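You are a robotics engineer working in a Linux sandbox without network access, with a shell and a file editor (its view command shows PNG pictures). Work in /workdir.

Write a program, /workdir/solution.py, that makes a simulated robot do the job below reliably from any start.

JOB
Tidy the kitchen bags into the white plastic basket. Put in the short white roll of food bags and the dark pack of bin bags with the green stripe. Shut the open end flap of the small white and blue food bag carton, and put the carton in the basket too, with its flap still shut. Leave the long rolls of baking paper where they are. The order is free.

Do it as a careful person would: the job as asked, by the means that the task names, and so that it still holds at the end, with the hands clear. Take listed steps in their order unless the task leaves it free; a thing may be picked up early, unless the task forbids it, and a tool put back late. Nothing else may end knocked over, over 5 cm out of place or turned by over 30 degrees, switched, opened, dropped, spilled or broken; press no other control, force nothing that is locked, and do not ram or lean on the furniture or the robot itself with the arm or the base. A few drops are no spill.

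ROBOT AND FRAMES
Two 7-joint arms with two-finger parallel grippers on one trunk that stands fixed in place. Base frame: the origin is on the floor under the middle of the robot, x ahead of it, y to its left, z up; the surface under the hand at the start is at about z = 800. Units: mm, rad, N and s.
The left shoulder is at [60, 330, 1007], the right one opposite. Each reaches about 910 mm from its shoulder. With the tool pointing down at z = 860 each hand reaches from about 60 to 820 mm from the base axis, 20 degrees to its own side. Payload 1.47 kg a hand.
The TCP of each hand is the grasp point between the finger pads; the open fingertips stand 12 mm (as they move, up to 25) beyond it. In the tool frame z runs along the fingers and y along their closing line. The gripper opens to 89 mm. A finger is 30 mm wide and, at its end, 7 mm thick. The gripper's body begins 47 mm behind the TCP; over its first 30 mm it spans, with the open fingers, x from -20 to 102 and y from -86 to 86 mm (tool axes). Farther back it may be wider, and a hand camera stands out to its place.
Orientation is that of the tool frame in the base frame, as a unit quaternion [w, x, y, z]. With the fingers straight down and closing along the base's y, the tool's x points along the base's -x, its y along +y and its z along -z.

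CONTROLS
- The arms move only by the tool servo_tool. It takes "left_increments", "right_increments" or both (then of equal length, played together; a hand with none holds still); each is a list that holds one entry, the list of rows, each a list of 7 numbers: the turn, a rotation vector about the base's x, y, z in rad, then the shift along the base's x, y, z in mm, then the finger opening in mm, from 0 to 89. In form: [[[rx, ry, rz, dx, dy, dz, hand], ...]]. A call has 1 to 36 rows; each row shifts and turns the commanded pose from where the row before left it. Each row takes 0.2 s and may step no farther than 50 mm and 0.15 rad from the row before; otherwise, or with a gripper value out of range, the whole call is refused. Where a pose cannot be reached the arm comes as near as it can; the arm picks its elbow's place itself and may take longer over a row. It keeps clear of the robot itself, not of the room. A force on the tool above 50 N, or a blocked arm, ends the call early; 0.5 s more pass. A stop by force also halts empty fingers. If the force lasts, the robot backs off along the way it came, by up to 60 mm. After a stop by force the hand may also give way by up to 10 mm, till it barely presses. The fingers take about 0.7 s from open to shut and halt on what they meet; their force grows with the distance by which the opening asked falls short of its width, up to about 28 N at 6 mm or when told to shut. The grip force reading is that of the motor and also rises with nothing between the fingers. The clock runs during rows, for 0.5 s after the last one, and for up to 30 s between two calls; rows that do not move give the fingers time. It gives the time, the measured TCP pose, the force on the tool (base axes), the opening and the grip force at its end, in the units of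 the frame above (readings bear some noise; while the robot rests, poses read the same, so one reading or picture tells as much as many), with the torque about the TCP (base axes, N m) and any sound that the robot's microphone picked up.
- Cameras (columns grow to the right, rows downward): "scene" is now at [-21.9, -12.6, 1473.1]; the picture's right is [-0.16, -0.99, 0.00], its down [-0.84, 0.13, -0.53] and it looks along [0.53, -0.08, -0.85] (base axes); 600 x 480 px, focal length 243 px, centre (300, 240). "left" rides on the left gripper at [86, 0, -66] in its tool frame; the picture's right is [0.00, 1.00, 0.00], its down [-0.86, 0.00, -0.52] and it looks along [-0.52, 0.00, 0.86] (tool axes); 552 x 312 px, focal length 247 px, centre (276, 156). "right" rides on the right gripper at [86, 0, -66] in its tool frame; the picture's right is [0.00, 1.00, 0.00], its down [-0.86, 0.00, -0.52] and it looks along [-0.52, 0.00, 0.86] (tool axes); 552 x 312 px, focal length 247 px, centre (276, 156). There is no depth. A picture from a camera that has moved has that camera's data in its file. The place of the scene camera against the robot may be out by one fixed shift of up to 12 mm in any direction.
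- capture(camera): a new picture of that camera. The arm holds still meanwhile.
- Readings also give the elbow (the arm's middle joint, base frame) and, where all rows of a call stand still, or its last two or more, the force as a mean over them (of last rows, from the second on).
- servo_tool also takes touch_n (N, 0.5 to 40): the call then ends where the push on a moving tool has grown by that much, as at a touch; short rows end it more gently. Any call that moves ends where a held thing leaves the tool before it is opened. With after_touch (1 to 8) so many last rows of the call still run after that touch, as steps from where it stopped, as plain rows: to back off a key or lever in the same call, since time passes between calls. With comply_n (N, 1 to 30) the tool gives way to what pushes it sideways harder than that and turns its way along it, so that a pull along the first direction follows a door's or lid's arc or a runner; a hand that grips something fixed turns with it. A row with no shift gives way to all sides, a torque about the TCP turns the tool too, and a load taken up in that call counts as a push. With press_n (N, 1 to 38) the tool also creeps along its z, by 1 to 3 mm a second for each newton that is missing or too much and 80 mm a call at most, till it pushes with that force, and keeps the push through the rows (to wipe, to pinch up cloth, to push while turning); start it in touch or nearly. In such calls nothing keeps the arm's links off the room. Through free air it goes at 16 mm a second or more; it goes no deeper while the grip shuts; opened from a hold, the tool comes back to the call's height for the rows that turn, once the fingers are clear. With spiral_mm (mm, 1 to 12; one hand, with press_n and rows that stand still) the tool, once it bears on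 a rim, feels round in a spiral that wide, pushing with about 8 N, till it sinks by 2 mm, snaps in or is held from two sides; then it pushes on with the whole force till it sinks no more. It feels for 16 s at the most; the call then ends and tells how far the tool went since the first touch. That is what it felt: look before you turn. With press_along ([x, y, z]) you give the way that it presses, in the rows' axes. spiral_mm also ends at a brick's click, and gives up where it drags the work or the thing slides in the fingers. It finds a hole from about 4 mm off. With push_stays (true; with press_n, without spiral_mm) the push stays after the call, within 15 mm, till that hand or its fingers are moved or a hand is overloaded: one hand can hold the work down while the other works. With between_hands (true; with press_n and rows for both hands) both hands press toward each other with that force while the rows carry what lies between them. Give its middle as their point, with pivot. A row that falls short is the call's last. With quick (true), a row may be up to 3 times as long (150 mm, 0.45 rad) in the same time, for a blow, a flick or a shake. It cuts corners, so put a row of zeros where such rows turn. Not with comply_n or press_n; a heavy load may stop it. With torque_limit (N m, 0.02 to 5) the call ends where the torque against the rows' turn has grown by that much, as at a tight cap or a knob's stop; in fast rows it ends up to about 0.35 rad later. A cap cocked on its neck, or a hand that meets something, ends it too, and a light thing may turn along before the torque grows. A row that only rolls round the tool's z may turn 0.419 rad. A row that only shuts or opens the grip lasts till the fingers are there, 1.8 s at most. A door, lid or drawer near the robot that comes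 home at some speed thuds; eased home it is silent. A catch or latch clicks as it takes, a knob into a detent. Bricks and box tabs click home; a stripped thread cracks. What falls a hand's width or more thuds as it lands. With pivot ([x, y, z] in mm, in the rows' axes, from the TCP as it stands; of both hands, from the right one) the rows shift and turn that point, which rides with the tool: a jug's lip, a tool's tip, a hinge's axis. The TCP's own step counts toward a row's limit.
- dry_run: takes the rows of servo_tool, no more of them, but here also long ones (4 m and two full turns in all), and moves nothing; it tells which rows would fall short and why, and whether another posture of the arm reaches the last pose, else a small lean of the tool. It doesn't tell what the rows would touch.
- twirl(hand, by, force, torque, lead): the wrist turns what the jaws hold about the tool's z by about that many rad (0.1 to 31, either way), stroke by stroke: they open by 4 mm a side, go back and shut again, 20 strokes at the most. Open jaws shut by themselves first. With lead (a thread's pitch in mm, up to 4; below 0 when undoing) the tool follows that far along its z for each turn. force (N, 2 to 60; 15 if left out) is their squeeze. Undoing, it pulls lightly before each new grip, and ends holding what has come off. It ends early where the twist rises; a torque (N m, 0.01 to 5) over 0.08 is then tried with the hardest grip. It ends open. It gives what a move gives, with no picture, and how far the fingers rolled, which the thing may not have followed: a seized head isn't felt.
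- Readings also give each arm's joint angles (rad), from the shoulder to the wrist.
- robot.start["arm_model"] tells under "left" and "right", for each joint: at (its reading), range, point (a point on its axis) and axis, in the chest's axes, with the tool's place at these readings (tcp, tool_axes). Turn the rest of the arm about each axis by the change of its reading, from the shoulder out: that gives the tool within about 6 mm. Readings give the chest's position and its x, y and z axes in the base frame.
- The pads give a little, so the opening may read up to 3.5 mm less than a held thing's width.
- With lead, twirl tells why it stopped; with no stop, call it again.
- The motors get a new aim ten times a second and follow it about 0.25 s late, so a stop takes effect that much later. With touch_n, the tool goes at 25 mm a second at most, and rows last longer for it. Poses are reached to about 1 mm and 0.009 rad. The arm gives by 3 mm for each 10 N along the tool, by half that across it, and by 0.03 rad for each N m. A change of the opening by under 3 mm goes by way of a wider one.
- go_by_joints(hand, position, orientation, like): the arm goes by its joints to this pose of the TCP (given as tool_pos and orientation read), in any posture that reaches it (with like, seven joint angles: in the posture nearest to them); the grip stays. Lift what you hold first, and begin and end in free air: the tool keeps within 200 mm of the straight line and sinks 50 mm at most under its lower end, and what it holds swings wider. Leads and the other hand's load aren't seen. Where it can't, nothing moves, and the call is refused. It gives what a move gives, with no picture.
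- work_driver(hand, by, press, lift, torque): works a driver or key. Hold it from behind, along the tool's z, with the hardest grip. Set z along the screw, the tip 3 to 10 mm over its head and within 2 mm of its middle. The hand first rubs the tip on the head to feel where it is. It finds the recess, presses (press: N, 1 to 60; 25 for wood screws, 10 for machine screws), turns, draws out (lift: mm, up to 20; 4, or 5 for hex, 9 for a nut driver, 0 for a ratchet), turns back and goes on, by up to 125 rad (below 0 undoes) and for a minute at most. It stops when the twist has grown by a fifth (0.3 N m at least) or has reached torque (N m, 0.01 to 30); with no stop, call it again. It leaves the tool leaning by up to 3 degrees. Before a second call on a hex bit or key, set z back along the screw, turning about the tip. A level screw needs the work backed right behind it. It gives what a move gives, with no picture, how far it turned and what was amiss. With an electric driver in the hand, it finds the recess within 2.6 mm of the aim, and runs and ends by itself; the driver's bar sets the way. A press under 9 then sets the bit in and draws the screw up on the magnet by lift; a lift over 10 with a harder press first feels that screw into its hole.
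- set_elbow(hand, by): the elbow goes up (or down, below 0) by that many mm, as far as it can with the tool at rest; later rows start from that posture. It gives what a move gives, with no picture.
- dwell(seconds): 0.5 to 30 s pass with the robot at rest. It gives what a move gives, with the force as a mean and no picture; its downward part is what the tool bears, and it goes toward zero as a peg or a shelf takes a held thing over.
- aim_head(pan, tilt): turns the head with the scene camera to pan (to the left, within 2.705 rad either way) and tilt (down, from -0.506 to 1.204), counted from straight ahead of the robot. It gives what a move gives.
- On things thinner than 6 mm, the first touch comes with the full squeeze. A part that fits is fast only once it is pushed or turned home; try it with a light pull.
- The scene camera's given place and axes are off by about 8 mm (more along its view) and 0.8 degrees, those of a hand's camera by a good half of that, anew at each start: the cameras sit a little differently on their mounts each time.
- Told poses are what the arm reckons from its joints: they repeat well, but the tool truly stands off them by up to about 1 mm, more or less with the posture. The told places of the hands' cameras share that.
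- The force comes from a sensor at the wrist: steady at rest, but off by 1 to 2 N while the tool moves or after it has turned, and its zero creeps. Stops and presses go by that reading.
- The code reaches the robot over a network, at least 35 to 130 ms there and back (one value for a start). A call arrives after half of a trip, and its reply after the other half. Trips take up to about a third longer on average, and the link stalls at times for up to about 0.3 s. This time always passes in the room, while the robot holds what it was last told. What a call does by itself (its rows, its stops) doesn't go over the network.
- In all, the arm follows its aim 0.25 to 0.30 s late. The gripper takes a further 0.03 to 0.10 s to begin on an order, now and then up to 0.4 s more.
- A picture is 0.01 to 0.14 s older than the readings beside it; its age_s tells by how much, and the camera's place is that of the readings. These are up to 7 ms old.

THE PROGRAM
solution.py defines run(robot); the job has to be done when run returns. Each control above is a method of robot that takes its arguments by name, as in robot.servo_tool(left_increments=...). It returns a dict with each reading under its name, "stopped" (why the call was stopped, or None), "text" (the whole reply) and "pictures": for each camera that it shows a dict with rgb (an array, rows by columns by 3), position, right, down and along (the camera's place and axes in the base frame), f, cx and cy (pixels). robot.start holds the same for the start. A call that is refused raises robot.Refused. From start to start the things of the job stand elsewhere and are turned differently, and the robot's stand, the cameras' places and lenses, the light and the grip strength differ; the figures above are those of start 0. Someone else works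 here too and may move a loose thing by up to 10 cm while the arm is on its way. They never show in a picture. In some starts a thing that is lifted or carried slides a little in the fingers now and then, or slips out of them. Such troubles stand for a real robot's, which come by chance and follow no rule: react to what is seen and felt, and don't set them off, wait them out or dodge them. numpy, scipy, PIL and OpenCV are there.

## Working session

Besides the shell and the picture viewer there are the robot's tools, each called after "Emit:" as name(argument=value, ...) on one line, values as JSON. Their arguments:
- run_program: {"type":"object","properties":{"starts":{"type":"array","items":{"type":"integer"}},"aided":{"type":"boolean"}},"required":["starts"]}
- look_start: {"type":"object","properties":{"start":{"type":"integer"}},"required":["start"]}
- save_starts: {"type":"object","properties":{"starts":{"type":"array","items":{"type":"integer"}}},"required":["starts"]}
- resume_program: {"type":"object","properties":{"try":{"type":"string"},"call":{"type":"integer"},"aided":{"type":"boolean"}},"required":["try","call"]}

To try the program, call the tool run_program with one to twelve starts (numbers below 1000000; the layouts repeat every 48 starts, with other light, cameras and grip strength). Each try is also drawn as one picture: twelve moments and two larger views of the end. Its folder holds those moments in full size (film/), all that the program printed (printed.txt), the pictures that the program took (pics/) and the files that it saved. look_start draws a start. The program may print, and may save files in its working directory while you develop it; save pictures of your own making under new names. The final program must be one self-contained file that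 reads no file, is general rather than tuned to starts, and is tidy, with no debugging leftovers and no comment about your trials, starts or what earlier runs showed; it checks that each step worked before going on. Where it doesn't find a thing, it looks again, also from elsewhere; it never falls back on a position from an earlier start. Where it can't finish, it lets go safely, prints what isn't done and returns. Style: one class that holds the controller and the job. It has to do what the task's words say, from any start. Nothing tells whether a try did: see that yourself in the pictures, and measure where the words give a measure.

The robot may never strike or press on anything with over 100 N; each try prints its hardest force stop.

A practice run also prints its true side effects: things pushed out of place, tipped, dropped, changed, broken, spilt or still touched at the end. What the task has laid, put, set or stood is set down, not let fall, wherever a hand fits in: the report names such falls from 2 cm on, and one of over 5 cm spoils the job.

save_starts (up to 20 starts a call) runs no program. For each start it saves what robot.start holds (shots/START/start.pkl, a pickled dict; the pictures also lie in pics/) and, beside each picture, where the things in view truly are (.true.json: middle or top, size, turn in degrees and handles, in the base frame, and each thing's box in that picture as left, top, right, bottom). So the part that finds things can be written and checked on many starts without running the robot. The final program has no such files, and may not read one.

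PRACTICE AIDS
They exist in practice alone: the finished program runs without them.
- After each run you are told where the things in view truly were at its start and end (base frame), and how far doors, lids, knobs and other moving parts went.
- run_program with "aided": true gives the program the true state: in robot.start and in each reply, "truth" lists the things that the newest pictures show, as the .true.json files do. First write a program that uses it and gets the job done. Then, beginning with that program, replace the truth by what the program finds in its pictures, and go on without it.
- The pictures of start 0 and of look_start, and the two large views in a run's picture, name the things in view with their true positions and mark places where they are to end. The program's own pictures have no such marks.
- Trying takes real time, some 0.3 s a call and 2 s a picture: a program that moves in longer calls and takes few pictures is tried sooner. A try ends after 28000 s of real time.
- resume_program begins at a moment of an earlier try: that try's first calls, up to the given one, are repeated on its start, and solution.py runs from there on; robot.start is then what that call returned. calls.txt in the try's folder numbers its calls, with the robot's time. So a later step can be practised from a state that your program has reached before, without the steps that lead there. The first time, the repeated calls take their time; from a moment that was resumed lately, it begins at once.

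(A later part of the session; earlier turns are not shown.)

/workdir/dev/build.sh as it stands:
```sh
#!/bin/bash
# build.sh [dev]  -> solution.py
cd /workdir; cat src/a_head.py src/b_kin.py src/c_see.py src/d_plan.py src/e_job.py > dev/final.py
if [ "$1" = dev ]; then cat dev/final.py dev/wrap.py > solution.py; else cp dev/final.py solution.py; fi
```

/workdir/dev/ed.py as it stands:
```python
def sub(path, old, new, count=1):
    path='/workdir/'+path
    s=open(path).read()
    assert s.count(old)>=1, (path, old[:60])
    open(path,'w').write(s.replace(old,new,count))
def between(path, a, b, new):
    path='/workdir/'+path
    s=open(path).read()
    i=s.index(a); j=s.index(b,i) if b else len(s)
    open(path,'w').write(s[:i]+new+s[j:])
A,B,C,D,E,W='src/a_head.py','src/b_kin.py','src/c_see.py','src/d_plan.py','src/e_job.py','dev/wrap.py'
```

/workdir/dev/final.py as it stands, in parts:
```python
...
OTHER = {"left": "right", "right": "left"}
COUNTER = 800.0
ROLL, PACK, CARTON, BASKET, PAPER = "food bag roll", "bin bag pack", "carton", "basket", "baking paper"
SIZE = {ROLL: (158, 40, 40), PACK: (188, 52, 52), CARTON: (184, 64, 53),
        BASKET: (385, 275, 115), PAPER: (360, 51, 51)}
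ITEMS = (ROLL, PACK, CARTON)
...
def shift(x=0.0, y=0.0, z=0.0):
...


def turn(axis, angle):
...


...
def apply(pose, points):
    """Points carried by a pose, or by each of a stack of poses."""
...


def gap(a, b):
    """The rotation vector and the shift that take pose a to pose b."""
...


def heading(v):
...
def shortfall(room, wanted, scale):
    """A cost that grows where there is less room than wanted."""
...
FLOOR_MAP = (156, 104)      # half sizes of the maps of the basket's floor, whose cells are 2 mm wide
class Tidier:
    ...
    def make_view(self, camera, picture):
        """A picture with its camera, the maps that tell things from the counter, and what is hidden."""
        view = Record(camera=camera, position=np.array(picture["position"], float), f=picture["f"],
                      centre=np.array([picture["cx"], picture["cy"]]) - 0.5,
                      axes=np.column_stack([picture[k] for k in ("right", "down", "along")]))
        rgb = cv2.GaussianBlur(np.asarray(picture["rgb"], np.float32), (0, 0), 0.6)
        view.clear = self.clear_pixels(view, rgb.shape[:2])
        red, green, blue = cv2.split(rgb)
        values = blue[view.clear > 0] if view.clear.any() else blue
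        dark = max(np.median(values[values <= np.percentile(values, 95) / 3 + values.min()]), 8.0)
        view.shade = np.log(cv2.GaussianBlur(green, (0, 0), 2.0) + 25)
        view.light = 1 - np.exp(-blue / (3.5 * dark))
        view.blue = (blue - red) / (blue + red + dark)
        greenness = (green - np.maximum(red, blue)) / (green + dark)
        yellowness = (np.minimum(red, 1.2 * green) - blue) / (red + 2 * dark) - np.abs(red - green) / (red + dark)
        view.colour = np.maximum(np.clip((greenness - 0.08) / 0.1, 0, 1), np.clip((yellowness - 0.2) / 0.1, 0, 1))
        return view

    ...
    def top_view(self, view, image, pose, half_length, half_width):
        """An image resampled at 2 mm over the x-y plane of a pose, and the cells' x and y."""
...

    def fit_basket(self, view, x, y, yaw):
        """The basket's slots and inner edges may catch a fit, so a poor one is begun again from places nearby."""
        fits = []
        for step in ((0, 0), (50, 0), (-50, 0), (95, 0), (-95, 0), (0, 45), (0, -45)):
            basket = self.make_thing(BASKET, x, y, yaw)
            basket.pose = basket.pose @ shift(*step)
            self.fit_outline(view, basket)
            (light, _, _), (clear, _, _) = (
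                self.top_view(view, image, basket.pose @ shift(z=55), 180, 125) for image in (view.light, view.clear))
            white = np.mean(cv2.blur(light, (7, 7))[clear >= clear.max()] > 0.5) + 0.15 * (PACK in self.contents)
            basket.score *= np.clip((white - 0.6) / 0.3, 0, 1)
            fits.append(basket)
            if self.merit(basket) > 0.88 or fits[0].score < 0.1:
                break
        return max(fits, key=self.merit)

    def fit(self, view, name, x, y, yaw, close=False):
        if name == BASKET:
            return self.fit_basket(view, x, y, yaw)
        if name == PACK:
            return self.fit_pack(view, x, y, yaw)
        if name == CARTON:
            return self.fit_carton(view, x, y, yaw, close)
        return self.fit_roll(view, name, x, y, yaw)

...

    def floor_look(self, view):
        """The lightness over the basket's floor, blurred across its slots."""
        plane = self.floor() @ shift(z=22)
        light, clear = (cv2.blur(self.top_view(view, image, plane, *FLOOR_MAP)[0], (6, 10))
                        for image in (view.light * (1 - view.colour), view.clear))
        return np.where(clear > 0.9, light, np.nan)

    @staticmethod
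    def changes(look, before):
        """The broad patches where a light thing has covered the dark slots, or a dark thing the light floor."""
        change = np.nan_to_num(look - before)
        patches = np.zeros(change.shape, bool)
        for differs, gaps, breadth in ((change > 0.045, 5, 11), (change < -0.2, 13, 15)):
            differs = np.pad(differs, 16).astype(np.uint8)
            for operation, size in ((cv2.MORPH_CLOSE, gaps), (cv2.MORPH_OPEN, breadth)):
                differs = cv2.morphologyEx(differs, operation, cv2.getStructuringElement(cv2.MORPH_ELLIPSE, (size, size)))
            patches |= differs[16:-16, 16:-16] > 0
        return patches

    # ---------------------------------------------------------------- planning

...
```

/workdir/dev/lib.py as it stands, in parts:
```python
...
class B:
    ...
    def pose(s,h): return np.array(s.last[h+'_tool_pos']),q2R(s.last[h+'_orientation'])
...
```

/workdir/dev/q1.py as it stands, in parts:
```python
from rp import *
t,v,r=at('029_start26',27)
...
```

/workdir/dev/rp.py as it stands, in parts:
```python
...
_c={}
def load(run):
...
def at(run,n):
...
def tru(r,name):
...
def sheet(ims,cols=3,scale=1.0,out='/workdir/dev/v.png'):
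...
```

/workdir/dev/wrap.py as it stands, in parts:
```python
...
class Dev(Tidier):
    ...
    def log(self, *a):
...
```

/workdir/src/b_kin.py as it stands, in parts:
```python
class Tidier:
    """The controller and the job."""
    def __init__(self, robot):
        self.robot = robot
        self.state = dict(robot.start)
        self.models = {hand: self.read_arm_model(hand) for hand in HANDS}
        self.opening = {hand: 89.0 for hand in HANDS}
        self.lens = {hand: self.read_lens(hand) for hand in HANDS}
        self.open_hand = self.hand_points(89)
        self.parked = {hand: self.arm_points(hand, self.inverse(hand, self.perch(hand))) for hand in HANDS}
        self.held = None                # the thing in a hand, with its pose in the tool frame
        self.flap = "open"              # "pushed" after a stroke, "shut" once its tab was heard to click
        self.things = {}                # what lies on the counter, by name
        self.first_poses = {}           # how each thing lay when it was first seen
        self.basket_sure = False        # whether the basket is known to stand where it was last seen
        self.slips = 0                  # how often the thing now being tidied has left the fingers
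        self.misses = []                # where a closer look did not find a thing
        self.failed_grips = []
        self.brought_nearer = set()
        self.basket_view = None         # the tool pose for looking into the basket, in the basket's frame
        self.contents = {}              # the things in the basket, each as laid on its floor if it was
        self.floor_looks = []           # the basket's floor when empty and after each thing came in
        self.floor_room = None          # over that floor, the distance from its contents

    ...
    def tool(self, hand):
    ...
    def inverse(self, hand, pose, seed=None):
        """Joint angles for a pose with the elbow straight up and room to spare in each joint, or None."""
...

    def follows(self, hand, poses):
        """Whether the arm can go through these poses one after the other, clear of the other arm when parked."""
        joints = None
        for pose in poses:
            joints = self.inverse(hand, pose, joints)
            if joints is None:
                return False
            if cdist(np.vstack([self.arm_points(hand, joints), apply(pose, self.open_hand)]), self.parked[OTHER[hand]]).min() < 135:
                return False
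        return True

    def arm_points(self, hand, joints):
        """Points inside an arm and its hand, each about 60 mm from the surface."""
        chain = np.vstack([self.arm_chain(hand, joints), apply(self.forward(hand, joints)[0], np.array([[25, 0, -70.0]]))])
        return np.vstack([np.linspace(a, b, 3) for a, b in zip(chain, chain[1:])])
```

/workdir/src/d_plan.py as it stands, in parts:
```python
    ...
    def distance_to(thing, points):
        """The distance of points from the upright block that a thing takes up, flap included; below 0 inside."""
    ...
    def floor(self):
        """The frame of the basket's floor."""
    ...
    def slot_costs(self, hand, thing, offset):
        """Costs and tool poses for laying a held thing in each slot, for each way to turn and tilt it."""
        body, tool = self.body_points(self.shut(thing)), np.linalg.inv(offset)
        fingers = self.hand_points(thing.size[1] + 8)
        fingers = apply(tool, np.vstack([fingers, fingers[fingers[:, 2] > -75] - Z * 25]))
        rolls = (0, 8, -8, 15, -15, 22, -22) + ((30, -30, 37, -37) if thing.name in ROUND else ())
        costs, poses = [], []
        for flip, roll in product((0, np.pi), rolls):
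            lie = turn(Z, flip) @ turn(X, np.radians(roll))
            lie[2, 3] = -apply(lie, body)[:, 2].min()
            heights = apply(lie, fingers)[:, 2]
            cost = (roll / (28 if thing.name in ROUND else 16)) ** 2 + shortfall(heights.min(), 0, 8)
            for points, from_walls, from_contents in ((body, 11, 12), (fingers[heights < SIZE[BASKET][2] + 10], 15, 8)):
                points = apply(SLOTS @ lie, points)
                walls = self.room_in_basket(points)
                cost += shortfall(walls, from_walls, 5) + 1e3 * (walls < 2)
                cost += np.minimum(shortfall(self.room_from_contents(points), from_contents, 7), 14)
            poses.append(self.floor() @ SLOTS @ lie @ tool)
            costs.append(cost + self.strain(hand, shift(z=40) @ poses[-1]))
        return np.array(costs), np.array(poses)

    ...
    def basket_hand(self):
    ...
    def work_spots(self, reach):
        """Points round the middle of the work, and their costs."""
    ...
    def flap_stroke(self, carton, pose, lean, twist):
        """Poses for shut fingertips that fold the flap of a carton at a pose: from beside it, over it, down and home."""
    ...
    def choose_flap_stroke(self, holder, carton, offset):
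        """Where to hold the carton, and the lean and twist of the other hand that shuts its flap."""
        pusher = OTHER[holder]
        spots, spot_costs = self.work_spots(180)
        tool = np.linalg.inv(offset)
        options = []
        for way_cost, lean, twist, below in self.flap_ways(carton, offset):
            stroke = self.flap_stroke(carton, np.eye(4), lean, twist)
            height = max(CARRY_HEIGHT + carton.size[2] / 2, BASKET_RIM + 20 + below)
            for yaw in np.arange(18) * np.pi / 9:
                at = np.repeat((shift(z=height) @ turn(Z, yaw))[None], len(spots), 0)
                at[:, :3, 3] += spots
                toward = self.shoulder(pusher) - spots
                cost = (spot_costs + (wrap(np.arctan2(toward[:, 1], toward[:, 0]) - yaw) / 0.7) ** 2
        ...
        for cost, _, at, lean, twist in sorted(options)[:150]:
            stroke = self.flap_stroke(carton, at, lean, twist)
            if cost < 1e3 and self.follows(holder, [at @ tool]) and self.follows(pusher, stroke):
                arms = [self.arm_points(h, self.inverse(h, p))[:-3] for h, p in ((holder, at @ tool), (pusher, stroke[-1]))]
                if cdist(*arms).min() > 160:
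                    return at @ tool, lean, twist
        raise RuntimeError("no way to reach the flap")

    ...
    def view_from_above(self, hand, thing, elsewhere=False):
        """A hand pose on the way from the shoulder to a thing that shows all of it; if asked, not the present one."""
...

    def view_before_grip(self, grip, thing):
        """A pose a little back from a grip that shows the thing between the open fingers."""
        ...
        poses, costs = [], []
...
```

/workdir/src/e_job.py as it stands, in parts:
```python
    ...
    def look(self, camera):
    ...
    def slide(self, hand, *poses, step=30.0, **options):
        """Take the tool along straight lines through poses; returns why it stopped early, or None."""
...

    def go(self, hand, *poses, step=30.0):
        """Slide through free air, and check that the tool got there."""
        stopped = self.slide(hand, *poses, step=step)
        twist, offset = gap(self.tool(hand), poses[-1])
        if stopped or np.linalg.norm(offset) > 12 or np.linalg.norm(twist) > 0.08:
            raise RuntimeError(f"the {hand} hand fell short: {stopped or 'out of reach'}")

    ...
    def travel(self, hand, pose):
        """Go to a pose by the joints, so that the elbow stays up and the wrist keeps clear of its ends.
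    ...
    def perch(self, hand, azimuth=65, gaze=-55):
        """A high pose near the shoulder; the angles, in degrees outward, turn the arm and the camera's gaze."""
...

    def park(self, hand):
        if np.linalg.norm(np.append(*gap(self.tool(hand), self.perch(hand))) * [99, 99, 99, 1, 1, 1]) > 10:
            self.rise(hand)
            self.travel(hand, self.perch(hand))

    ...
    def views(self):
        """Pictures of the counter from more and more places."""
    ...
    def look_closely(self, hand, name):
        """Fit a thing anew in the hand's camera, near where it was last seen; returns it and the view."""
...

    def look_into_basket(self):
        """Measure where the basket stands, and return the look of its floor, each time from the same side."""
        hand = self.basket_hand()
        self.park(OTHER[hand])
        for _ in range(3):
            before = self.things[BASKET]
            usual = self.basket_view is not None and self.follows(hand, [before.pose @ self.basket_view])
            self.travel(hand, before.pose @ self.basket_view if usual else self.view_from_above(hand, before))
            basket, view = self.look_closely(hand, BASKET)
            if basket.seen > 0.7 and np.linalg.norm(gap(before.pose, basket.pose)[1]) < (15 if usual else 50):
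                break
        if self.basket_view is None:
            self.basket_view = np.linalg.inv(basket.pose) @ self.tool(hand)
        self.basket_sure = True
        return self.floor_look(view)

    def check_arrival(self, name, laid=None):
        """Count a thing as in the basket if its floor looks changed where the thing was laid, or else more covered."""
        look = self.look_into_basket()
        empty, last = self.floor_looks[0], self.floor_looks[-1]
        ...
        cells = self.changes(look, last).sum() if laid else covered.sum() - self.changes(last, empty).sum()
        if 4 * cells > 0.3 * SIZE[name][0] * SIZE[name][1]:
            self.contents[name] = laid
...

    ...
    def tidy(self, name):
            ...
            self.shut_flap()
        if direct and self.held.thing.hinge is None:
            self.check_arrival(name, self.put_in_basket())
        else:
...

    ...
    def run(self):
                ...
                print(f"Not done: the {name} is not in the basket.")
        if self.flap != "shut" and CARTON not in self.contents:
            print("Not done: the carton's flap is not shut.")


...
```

View /workdir/dev/v45.png

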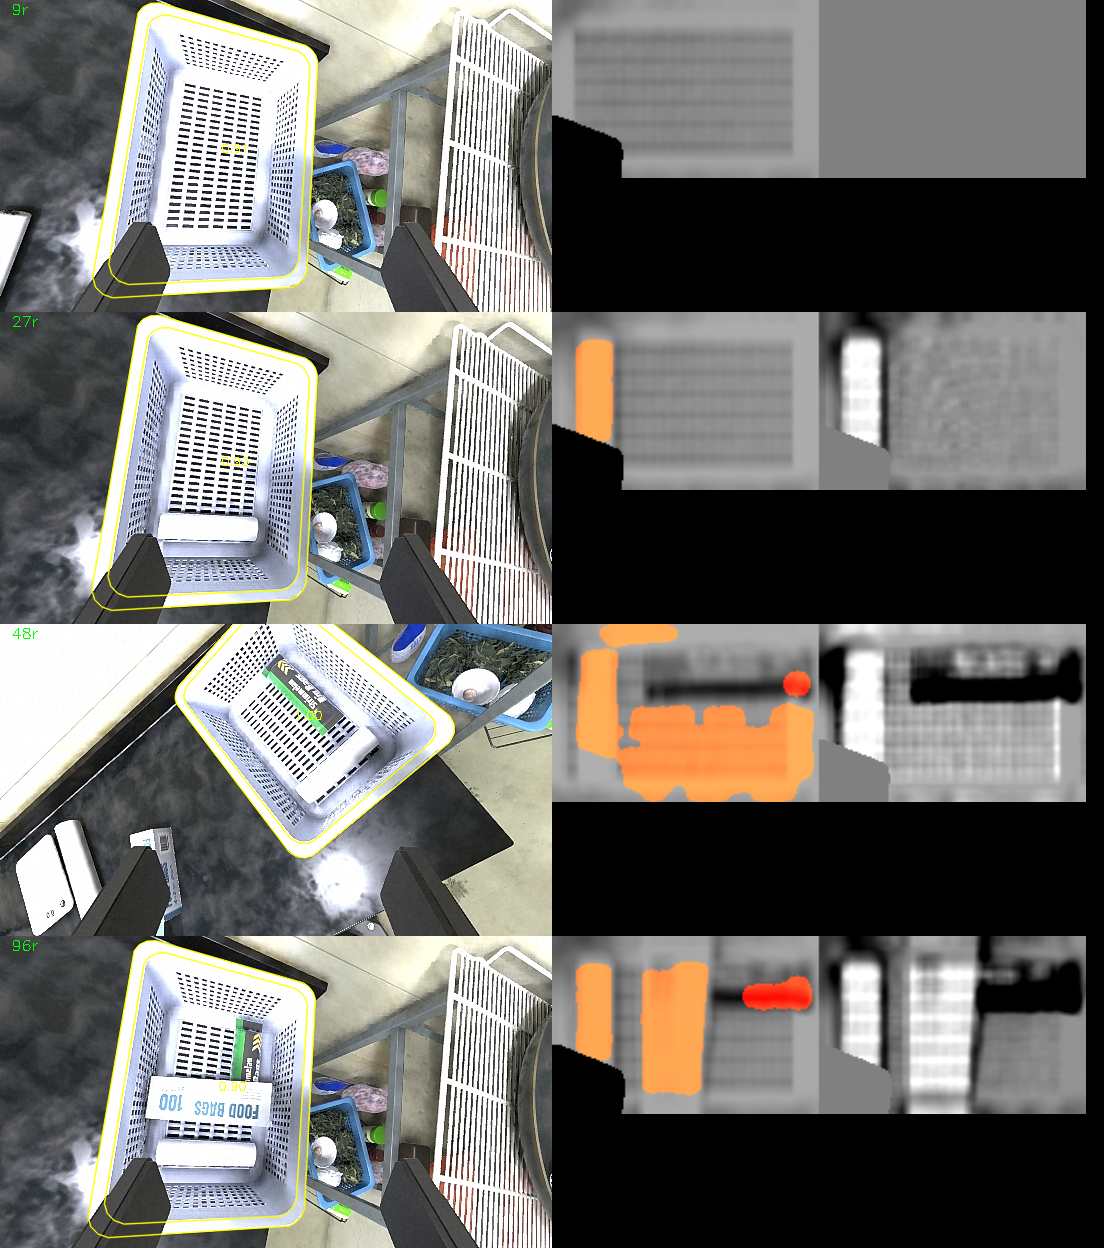

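View /workdir/dev/v.png

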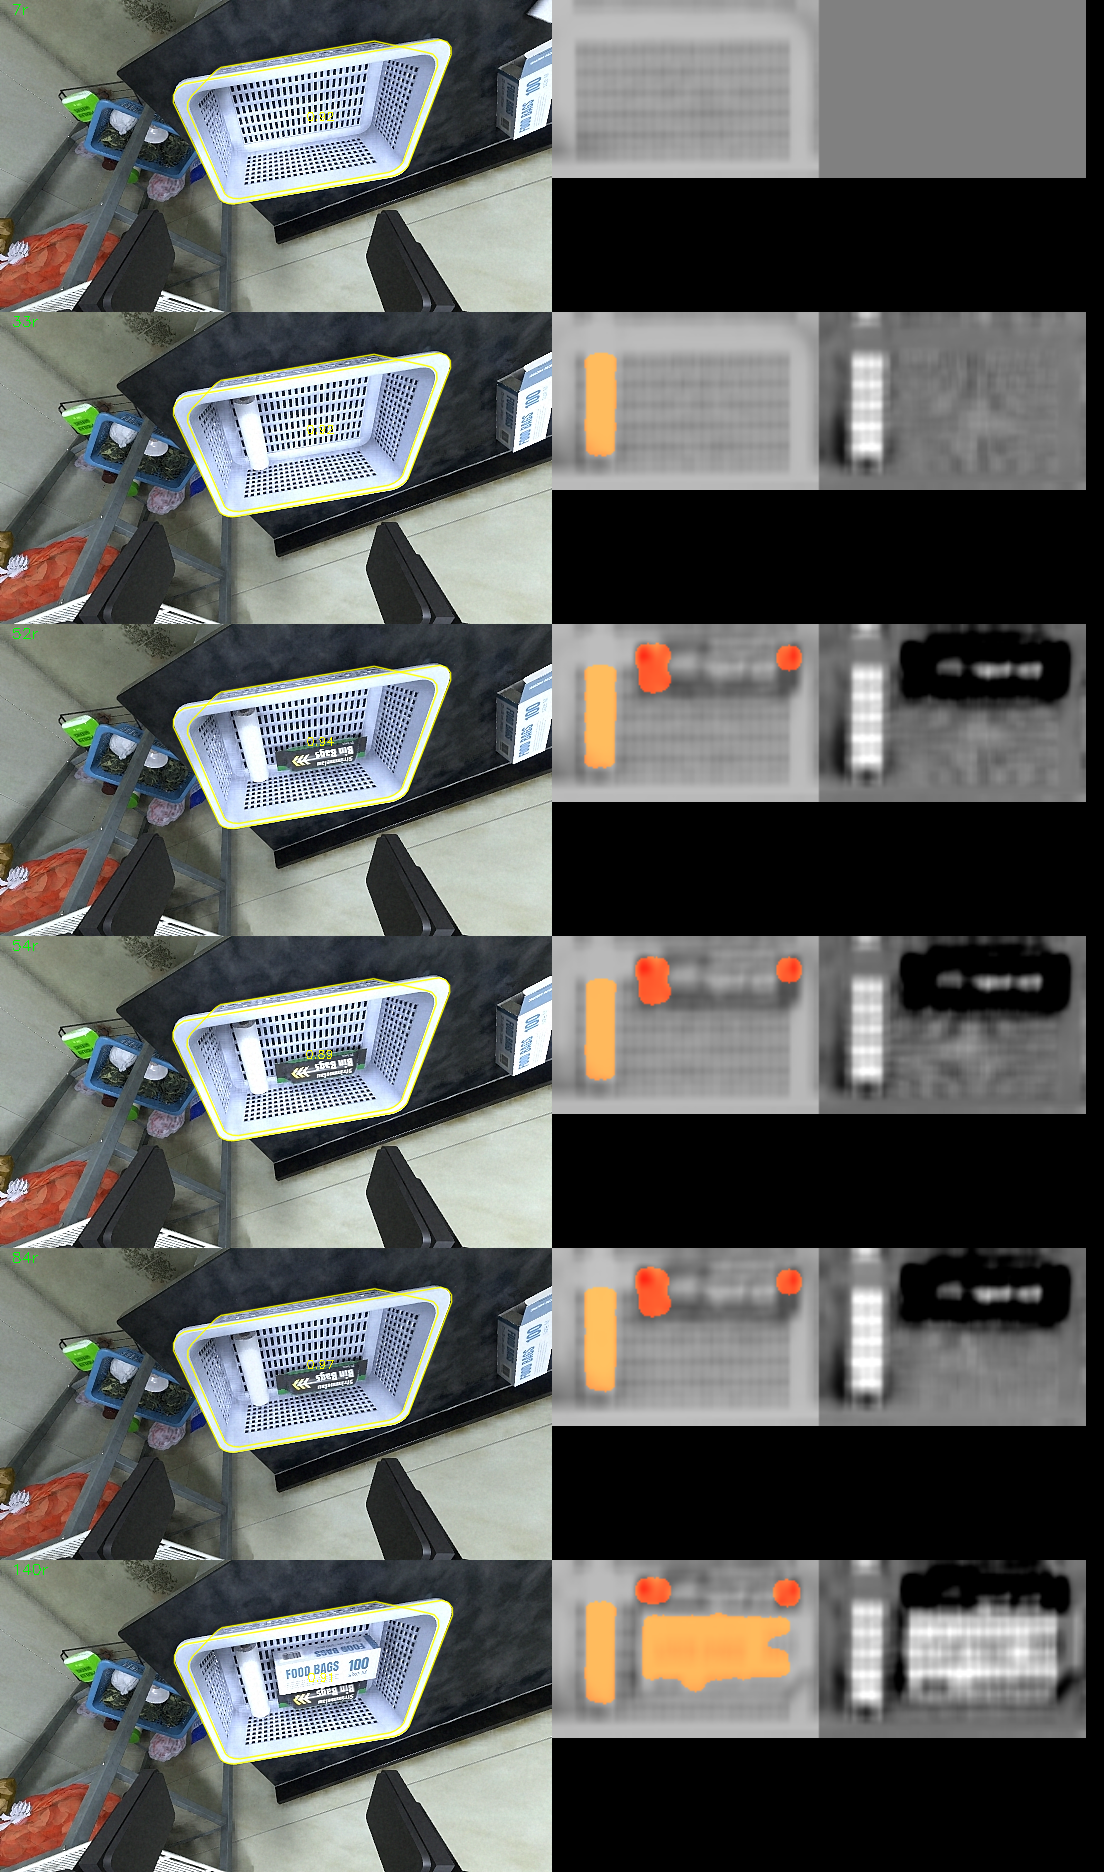

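```bash
cd /workdir/dev; python3 - <<'EOF'
from ed import *
sub(C,'def fit_basket(self, view, x, y, yaw):','def fit_basket(self, view, x, y, yaw, close):')
sub(C,'return self.fit_basket(view, x, y, yaw)','return self.fit_basket(view, x, y, yaw, close)')
sub(C,'> 0.5) + 0.15 * (PACK in self.contents)','> 0.5) + 0.3 * (close or PACK in self.contents)')
between(C,'    def floor_look(self, view):',None,'''    def floor_look(self, view):
        """The lightness over the basket's floor, blurred across its slots; coloured print counts as dark."""
        plane = self.floor() @ shift(z=22)
        grey, clear = (self.top_view(view, image, plane, *FLOOR_MAP)[0] for image in (view.grey * (1 - view.colour), view.clear))
        white = np.percentile(grey[clear >= clear.max()], 85) + 1
        return np.where(cv2.blur(clear, (6, 10)) > 0.9, cv2.blur(np.minimum(grey / white, 1.1), (6, 10)), np.nan)

    @staticmethod
    def changes(look, before):
        """The broad patches where a light thing has covered the dark slots, or a dark thing the light floor."""
        change = np.nan_to_num(look - before - np.nanmedian(look - before))
        patches = np.zeros(change.shape, bool)
        for differs, gaps, breadth in ((change > LT, 7, 11), (change < -DT, 13, 17)):
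            differs = np.pad(differs, 16).astype(np.uint8)
            for operation, size in ((cv2.MORPH_CLOSE, gaps), (cv2.MORPH_OPEN, breadth)):
                differs = cv2.morphologyEx(differs, operation, cv2.getStructuringElement(cv2.MORPH_ELLIPSE, (size, size)))
            patches |= differs[16:-16, 16:-16] > 0
        return patches

''')
sub(C,"        view.shade = np.log(cv2.GaussianBlur(green, (0, 0), 2.0) + 25)\n","        view.grey = blue\n        view.shade = np.log(cv2.GaussianBlur(green, (0, 0), 2.0) + 25)\n")
EOF
./build.sh dev; cat > t7.py <<'EOF'
# cache floor looks of saved runs
from rp import *
import re
out=[]
for p in sorted(sum((glob.glob(f'/workdir/runs/{k}_start*') for k in sys.argv[1:]),[])):
    run=os.path.basename(p); d=load(p+'/views.pkl')
    ns=[int(m) for m in re.findall(r'^\[ *(\d+).*close \w+ basket',open(p+'/log.txt').read(),re.M)]
    seq=[]; first=None
    for n in ns:
        t,v,r=at(p+'/views.pkl',n)
        b=t.things[BASKET]; b2=t.fit(v,BASKET,*b.pose[:2,3],heading(b.pose[:,0]),True)
        if b2.pose[:3,0]@b.pose[:3,0]<0: b2.pose=b2.pose@turn(Z,np.pi)
        t.things[BASKET]=b2
        if first is None: first=v.position
        if np.linalg.norm(v.position-first)>30: continue
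        ins={}
        for nm in ITEMS:
            q=tru(r,nm)
            if q:
                L=np.linalg.inv(t.floor())@shift(*q[0])@turn(Z,q[1])
                if abs(L[0,3])<160 and abs(L[1,3])<110: ins[nm]=L
        plane=t.floor()@shift(z=22)
        seq.append(dict(n=n,look=t.floor_look(v),ins=ins,score=b2.score))
    out.append((run,seq)); _c.clear() if '_c' in globals() else None
pickle.dump(out,open('/workdir/dev/looks.pkl','wb'))
EOF
sed -i 's/^from rp import \*/from rp import *\nimport rp/; s/_c.clear() if .*/rp._c.clear()/' t7.py; time python3 t7.py 028 029 030
cat > t8.py <<'EOF'
from rp import *
import rp
D=pickle.load(open('looks.pkl','rb'))
gx,gy=np.meshgrid(np.arange(-156,157,2.),np.arange(-104,105,2.)); P=np.stack([gx,gy,gx*0],-1)
for rp.LT,rp.DT in eval(sys.argv[1]):
    S={k:[] for k in ITEMS}; N=[]; F=[]; ims=[]
    for run,seq in D:
        last=seq[0]
        for s in seq[1:]:
            new=[k for k in s['ins'] if k not in last['ins']]
            c=Tidier.changes(s['look'],last['look']); cov=Tidier.changes(s['look'],seq[0]['look'])
            if len(new)==1: S[new[0]].append((round(4*c.sum()/SIZE[new[0]][0]/SIZE[new[0]][1],2),run[-7:])); last=s
            elif not new: N.append((round(4*c.sum()/6320,2),run[-7:]))
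            near=np.zeros(gx.shape,bool)
            for k,L in s['ins'].items():
                l=(P-L[:3,3])@L[:3,:3]; near|=(np.abs(l[...,0])<SIZE[k][0]/2+22)&(np.abs(l[...,1])<SIZE[k][1]/2+20)
            if len(s['ins'])<3:
                F.append((int(4*(cov&~near).sum()),run[-7:]))
            if len(s['ins'])>=2 and new:
                d=cv2.cvtColor((128+np.nan_to_num(s['look']-seq[0]['look'])*400).clip(0,255).astype(np.uint8),cv2.COLOR_GRAY2BGR)
                cs,_=cv2.findContours(cov.astype(np.uint8),0,1); cv2.drawContours(d,cs,-1,(0,0,255)); cv2.putText(d,run[-2:],(0,10),0,.35,(0,255,0)); ims.append(d)
    print(rp.LT,rp.DT)
    for k in ITEMS: print('  ',k,[(float(a),b) for a,b in sorted(S[k])[:4]],len(S[k]))
    print('   none',[(float(a),b) for a,b in sorted(N)[-3:]],len(N),'false',sorted(F)[-4:])
sheet(ims,8)
print(sorted((round(float(s['score']),2),run) for run,seq in D for s in seq)[:5])
EOF
python3 t8.py '[(0.05,0.1),(0.09,0.2),(0.07,0.14)]'
```

```text
0.05 0.1
   food bag roll [(0.75, 'start46'), (0.76, 'start13'), (0.76, 'start43'), (0.83, 'start31')] 25
   bin bag pack [(1.54, 'start11'), (1.65, 'start42'), (1.75, 'start23'), (1.77, 'start43')] 24
   carton [(0.86, 'start38'), (0.91, 'start35'), (0.93, 'start42'), (1.03, 'start25')] 24
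   none [(0.0, 'start42'), (0.0, 'start46'), (0.0, 'start46')] 28 false [(19640, 'start21'), (19732, 'start29'), (20008, 'start29'), (21236, 'start38')]
0.09 0.2
   food bag roll [(0.62, 'start13'), (0.67, 'start38'), (0.68, 'start43'), (0.68, 'start46')] 25
   bin bag pack [(0.86, 'start39'), (1.0, 'start42'), (1.06, 'start19'), (1.08, 'start22')] 24
   carton [(0.48, 'start15'), (0.57, 'start19'), (0.61, 'start38'), (0.77, 'start31')] 24
   none [(0.0, 'start42'), (0.0, 'start46'), (0.0, 'start46')] 28 false [(7180, 'start42'), (7460, '_start5'), (8084, 'start42'), (9116, 'start38')]
0.07 0.14
   food bag roll [(0.65, 'start13'), (0.71, 'start38'), (0.72, 'start43'), (0.72, 'start46')] 25
   bin bag pack [(1.3, 'start39'), (1.37, 'start11'), (1.38, 'start14'), (1.41, 'start42')] 24
   carton [(0.65, 'start38'), (0.81, 'start15'), (0.83, 'start42'), (0.87, 'start35')] 24
   none [(0.0, 'start42'), (0.0, 'start46'), (0.0, 'start46')] 28 false [(14464, 'start13'), (14872, 'start35'), (16104, 'start26'), (19100, 'start38')]
[(0.87, '028_start5'), (0.89, '028_start5'), (0.89, '028_start5'), (0.89, '030_start46'), (0.9, '028_start5')]
real	0m6.558s
user	0m6.209s
sys	0m0.273s
```

View /workdir/dev/v.png

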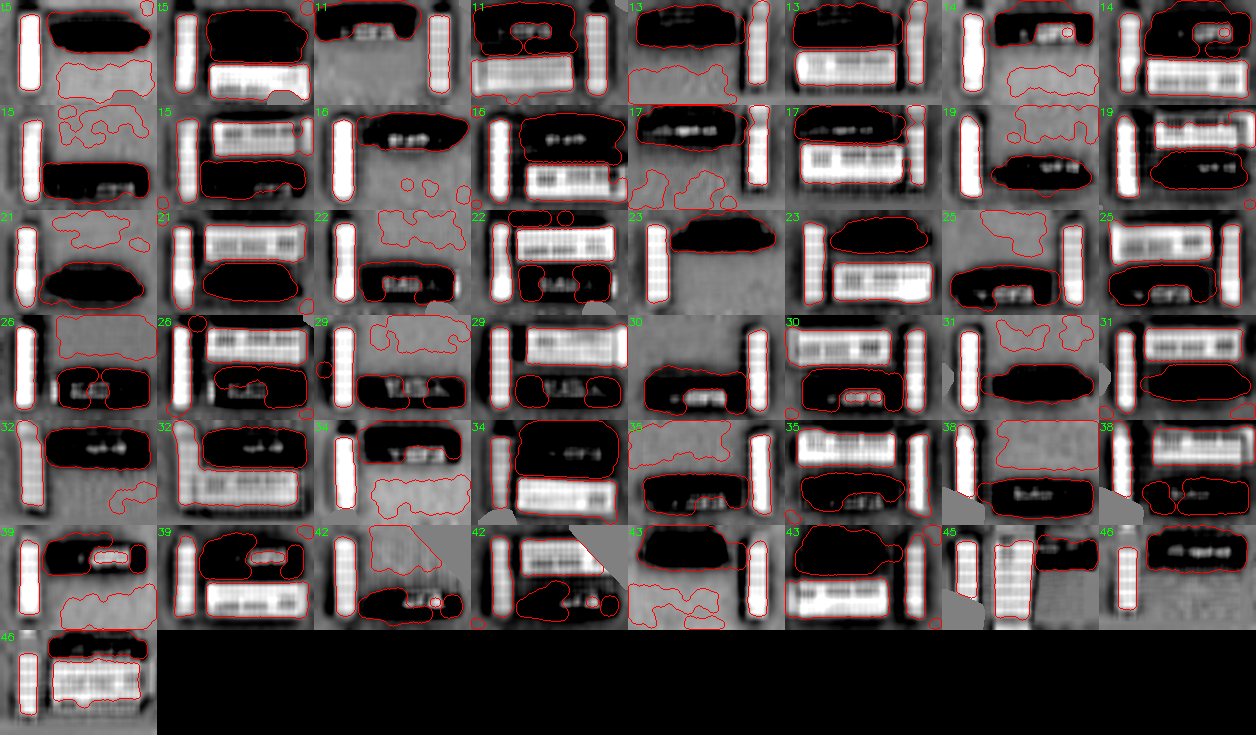

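```bash
cd /workdir/dev; python3 - <<'EOF'
from ed import *
sub(C,'''        change = np.nan_to_num(look - before - np.nanmedian(look - before))
''','''        offsets = np.arange(-0.15, 0.15, 0.01)
        exposure = offsets[np.argmax([np.sum(np.abs(look - before - offset) < 0.025) for offset in offsets])]
        change = np.nan_to_num(look - before - exposure)
''')
EOF
./build.sh dev;python3 t8.py '[(0.07,0.2),(0.13,0.3),(0.1,0.25)]'
```

```text
0.07 0.2
   food bag roll [(0.65, 'start13'), (0.71, 'start38'), (0.71, 'start43'), (0.72, 'start46')] 25
   bin bag pack [(1.08, 'start39'), (1.09, 'start42'), (1.12, 'start22'), (1.18, 'start11')] 24
   carton [(0.52, 'start15'), (0.62, 'start38'), (0.74, 'start19'), (0.82, '_start5')] 24
   none [(0.0, 'start42'), (0.0, 'start46'), (0.0, 'start46')] 28 false [(1532, 'start14'), (1548, 'start17'), (1740, 'start34'), (2060, 'start21')]
0.13 0.3
   food bag roll [(0.52, 'start13'), (0.6, 'start17'), (0.6, 'start43'), (0.62, 'start46')] 25
   bin bag pack [(0.42, 'start46'), (0.51, 'start42'), (0.55, 'start39'), (0.58, 'start30')] 24
   carton [(0.25, 'start21'), (0.26, 'start15'), (0.43, 'start38'), (0.46, 'start31')] 24
   none [(0.0, 'start42'), (0.0, 'start46'), (0.0, 'start46')] 28 false [(308, 'start46'), (368, 'start43'), (964, 'start17'), (1268, 'start34')]
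0.1 0.25
   food bag roll [(0.6, 'start13'), (0.65, 'start38'), (0.65, 'start43'), (0.67, 'start46')] 25
   bin bag pack [(0.6, 'start42'), (0.73, 'start22'), (0.74, 'start30'), (0.82, 'start39')] 24
   carton [(0.44, 'start15'), (0.52, 'start19'), (0.53, 'start38'), (0.58, 'start21')] 24
   none [(0.0, 'start42'), (0.0, 'start46'), (0.0, 'start46')] 28 false [(836, 'start46'), (1124, 'start14'), (1336, 'start17'), (1512, 'start34')]
[(0.87, '028_start5'), (0.89, '028_start5'), (0.89, '028_start5'), (0.89, '030_start46'), (0.9, '028_start5')]
```

View /workdir/dev/v.png

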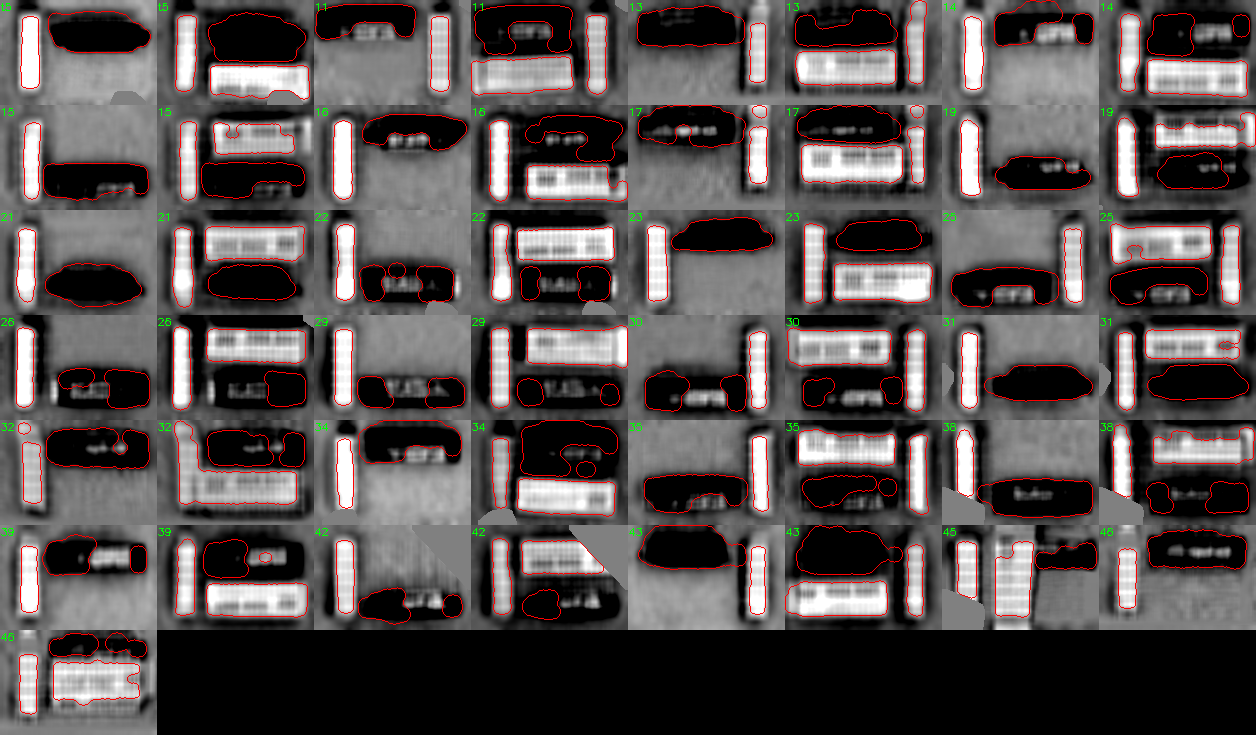

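```bash
cd /workdir/dev; python3 - <<'EOF'
from ed import *
sub(C,'''        for differs, gaps, breadth in ((change > LT, 7, 11), (change < -DT, 13, 17)):
            differs = np.pad(differs, 16).astype(np.uint8)
            for operation, size in ((cv2.MORPH_CLOSE, gaps), (cv2.MORPH_OPEN, breadth)):
''','''        for differs, gaps, breadth, shadow in ((change > 0.08, 7, 11, 1), (change < -0.21, 17, 17, 7)):
            differs = np.pad(differs, 16).astype(np.uint8)
            for operation, size in ((cv2.MORPH_CLOSE, gaps), (cv2.MORPH_OPEN, breadth), (cv2.MORPH_ERODE, shadow)):
''')
between(E,'    def look_into_basket(self):','    def check_arrival(','''    def look_into_basket(self):
        """Measure where the basket stands, and return the look of its floor, each time from the same side."""
        hand = self.basket_hand()
        self.park(OTHER[hand])
        for _ in range(3):
            before = self.things[BASKET]
            self.travel(hand, self.view_into_basket(hand))
            basket, view = self.look_closely(hand, BASKET)
            if basket.seen > 0.7 and np.linalg.norm(gap(before.pose, basket.pose)[1]) < 50:
                break
        if self.basket_view is None:
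            self.basket_view = np.linalg.inv(basket.pose) @ self.tool(hand)
        elif not self.is_at(hand, self.view_into_basket(hand)):
            self.travel(hand, self.view_into_basket(hand))
            view = self.look(hand)
        self.basket_sure = True
        return self.floor_look(view)

''')
sub(E,'''    def park(self, hand):
        if np.linalg.norm(np.append(*gap(self.tool(hand), self.perch(hand))) * [99, 99, 99, 1, 1, 1]) > 10:
''','''    def park(self, hand):
        if not self.is_at(hand, self.perch(hand)):
''')
sub(E,'''        stopped = self.slide(hand, *poses, step=step)
        twist, offset = gap(self.tool(hand), poses[-1])
        if stopped or np.linalg.norm(offset) > 12 or np.linalg.norm(twist) > 0.08:
''','''        stopped = self.slide(hand, *poses)
        if stopped or not self.is_at(hand, poses[-1]):
''')
sub(E,'''    def go(self, hand, *poses, step=30.0):
''','''    def is_at(self, hand, pose):
        twist, offset = gap(self.tool(hand), pose)
        return np.linalg.norm(offset) < 12 and np.linalg.norm(twist) < 0.08

    def go(self, hand, *poses):
''')
sub(D,'''    def view_before_grip(self''','''    def view_into_basket(self, hand):
        """The pose from which the basket's floor was first seen, moved along with the basket; else any that shows it."""
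        basket = self.things[BASKET]
        if self.basket_view is not None and self.follows(hand, [basket.pose @ self.basket_view]):
            return basket.pose @ self.basket_view
        return self.view_from_above(hand, basket)

    def view_before_grip(self''')
sub(D,'''            for points, from_walls, from_contents in ((body, 11, 12), (fingers[heights < SIZE[BASKET][2] + 10], 15, 8)):
''','''            for points, from_walls, from_contents, most in ((body, 11, 12, 25), (fingers[heights < SIZE[BASKET][2] + 10], 15, 8, 10)):
''')
sub(D,'from_contents, 7), 14)','from_contents, 7), most)')
EOF
grep -n "self.go(.*step" ../src/*.py; ./build.sh dev;python3 t8.py '[(0,0)]'
```

```text
0 0
   food bag roll [(0.63, 'start13'), (0.69, 'start38'), (0.69, 'start43'), (0.7, 'start46')] 25
   bin bag pack [(0.75, 'start39'), (0.83, 'start30'), (0.85, 'start11'), (0.85, 'start29')] 24
   carton [(0.5, 'start15'), (0.6, 'start38'), (0.64, 'start19'), (0.77, 'start21')] 24
   none [(0.0, 'start42'), (0.0, 'start46'), (0.0, 'start46')] 28 false [(652, 'start17'), (780, 'start34'), (788, 'start14'), (820, 'start21')]
[(0.87, '028_start5'), (0.89, '028_start5'), (0.89, '028_start5'), (0.89, '030_start46'), (0.9, '028_start5')]
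```

```bash
cd /workdir; grep -H "arrival .* False True" runs/*/log.txt | cut -c1-140; grep -H -B3 "SETBACK.*slipped" runs/*/log.txt | grep -A2 put_in_basket | cut -c1-150 | head -40
```

```text
runs/015_start12/log.txt:[ 64  117]     arrival bin bag pack False True share 0.18
runs/030_start46/log.txt:[ 84  164]     arrival bin bag pack False True share 0.28
runs/018_start18/log.txt-[108  202]   put_in_basket
runs/018_start18/log.txt:[111  207]  SETBACK the carton slipped from the fingers
--
--
runs/018_start24/log.txt-[ 16   36]   put_in_basket
runs/018_start24/log.txt:[ 18   38]  SETBACK the food bag roll slipped from the fingers
--
--
runs/023_start28/log.txt-[ 92  158]   put_in_basket
runs/023_start28/log.txt:[ 94  162]  SETBACK the bin bag pack slipped from the fingers
--
--
runs/024_start1/log.txt-[ 78  148]   put_in_basket
runs/024_start1/log.txt:[ 80  152]  SETBACK the bin bag pack slipped from the fingers
--
--
runs/027_start5/log.txt-[153  341]   put_in_basket
runs/027_start5/log.txt:[155  345]  SETBACK the bin bag pack slipped from the fingers
--
--
runs/028_start5/log.txt-[ 61  142]   put_in_basket
runs/028_start5/log.txt:[ 63  146]  SETBACK the bin bag pack slipped from the fingers
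--
--
runs/030_start29/log.txt-[ 93  174]   put_in_basket
runs/030_start29/log.txt:[ 95  178]  SETBACK the carton slipped from the fingers
--
--
runs/030_start34/log.txt-[ 43   82]   put_in_basket
runs/030_start34/log.txt:[ 45   86]  SETBACK the bin bag pack slipped from the fingers
--
```

```bash
cd /workdir/dev; python3 - <<'EOF'
from ed import *
between(B,'    def follows(self, hand, poses):','    def arm_points(','''    def last_posture(self, hand, poses):
        """The joint angles after going through these poses, clear of the other arm when parked; or None."""
        joints = None
        for pose in poses:
            joints = self.inverse(hand, pose, joints)
            if joints is None:
                break
            points = np.vstack([self.arm_points(hand, joints), apply(pose, self.open_hand)])
            if cdist(points, self.parked[OTHER[hand]]).min() < 135:
                return None
        return joints

    def follows(self, hand, poses):
        return self.last_posture(hand, poses) is not None

''')
sub(D,'''            stroke = self.flap_stroke(carton, at, lean, twist)
            if cost < 1e3 and self.follows(holder, [at @ tool]) and self.follows(pusher, stroke):
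                arms = [self.arm_points(h, self.inverse(h, p))[:-3] for h, p in ((holder, at @ tool), (pusher, stroke[-1]))]
                if cdist(*arms).min() > 160:
                    return at @ tool, lean, twist
''','''            holding = self.last_posture(holder, [at @ tool])
            pushing = self.last_posture(pusher, self.flap_stroke(carton, at, lean, twist))
            if cost < 1e3 and holding is not None and pushing is not None:
                if cdist(self.arm_points(holder, holding)[:-3], self.arm_points(pusher, pushing)[:-3]).min() > 160:
                    return at @ tool, lean, twist
''')
sub(D,'''        spots, spot_costs = self.work_spots(180)
''','''        spots, spot_costs = self.work_spots(180)
        spot_costs += shortfall(self.distance_to(self.things[BASKET], spots + COUNTER * Z), 110, 60)
''')
sub(E,'''        if direct and self.held.thing.hinge is None:
            self.check_arrival''','''        if name == CARTON and self.held.thing.hinge is None:
            self.flap = "shut"
        if direct and self.held.thing.hinge is None:
            self.check_arrival''')
sub(E,'''        if self.flap != "shut" and CARTON not in self.contents:''','''        if self.flap != "shut":''')
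sub(E,'4 * cells > 0.3 *','4 * cells > 0.25 *')
sub(B,'"shut" once its tab was heard to click','"shut" once heard to click or seen so')
EOF
./build.sh dev;  (python3 p1.py 'range(0,48,2)' > o1.txt &  python3 p1.py 'range(1,48,2)' > o2.txt; wait); cat o1.txt o2.txt | sort -n | awk -F'|' '{print $1 $4}' | cut -c1-100 | grep -v "F45/0"
```

```text
 5  R(p30 s-15 r0 c3) F25/90 [-42 48 l r22 c2.9] 8s
11  R(p20 s0 r0 c2) F25/0 [-42 -42 l r15 c1.6] 5s
19  R(p20 s0 r0 c2) F25/0 [42 -42 l r15 c1.6] 7s
38  R(p20 s0 r0 c2) F25/0 [42 48 l r15 c2.9] 7s
40  L(p30 s0 r0 c1)> R(p20 s0 r0 c1) F25/0 [72 0 x r0 c1.7] 10s
44  drawl200/32 R(p20 s0 r0 c2) F25/0 [42 -48 l r15 c2.7] 6s
47  R(p40 s-15 r0 c5) F0/0 [42 -36 l r15 c1.6] 5s
```

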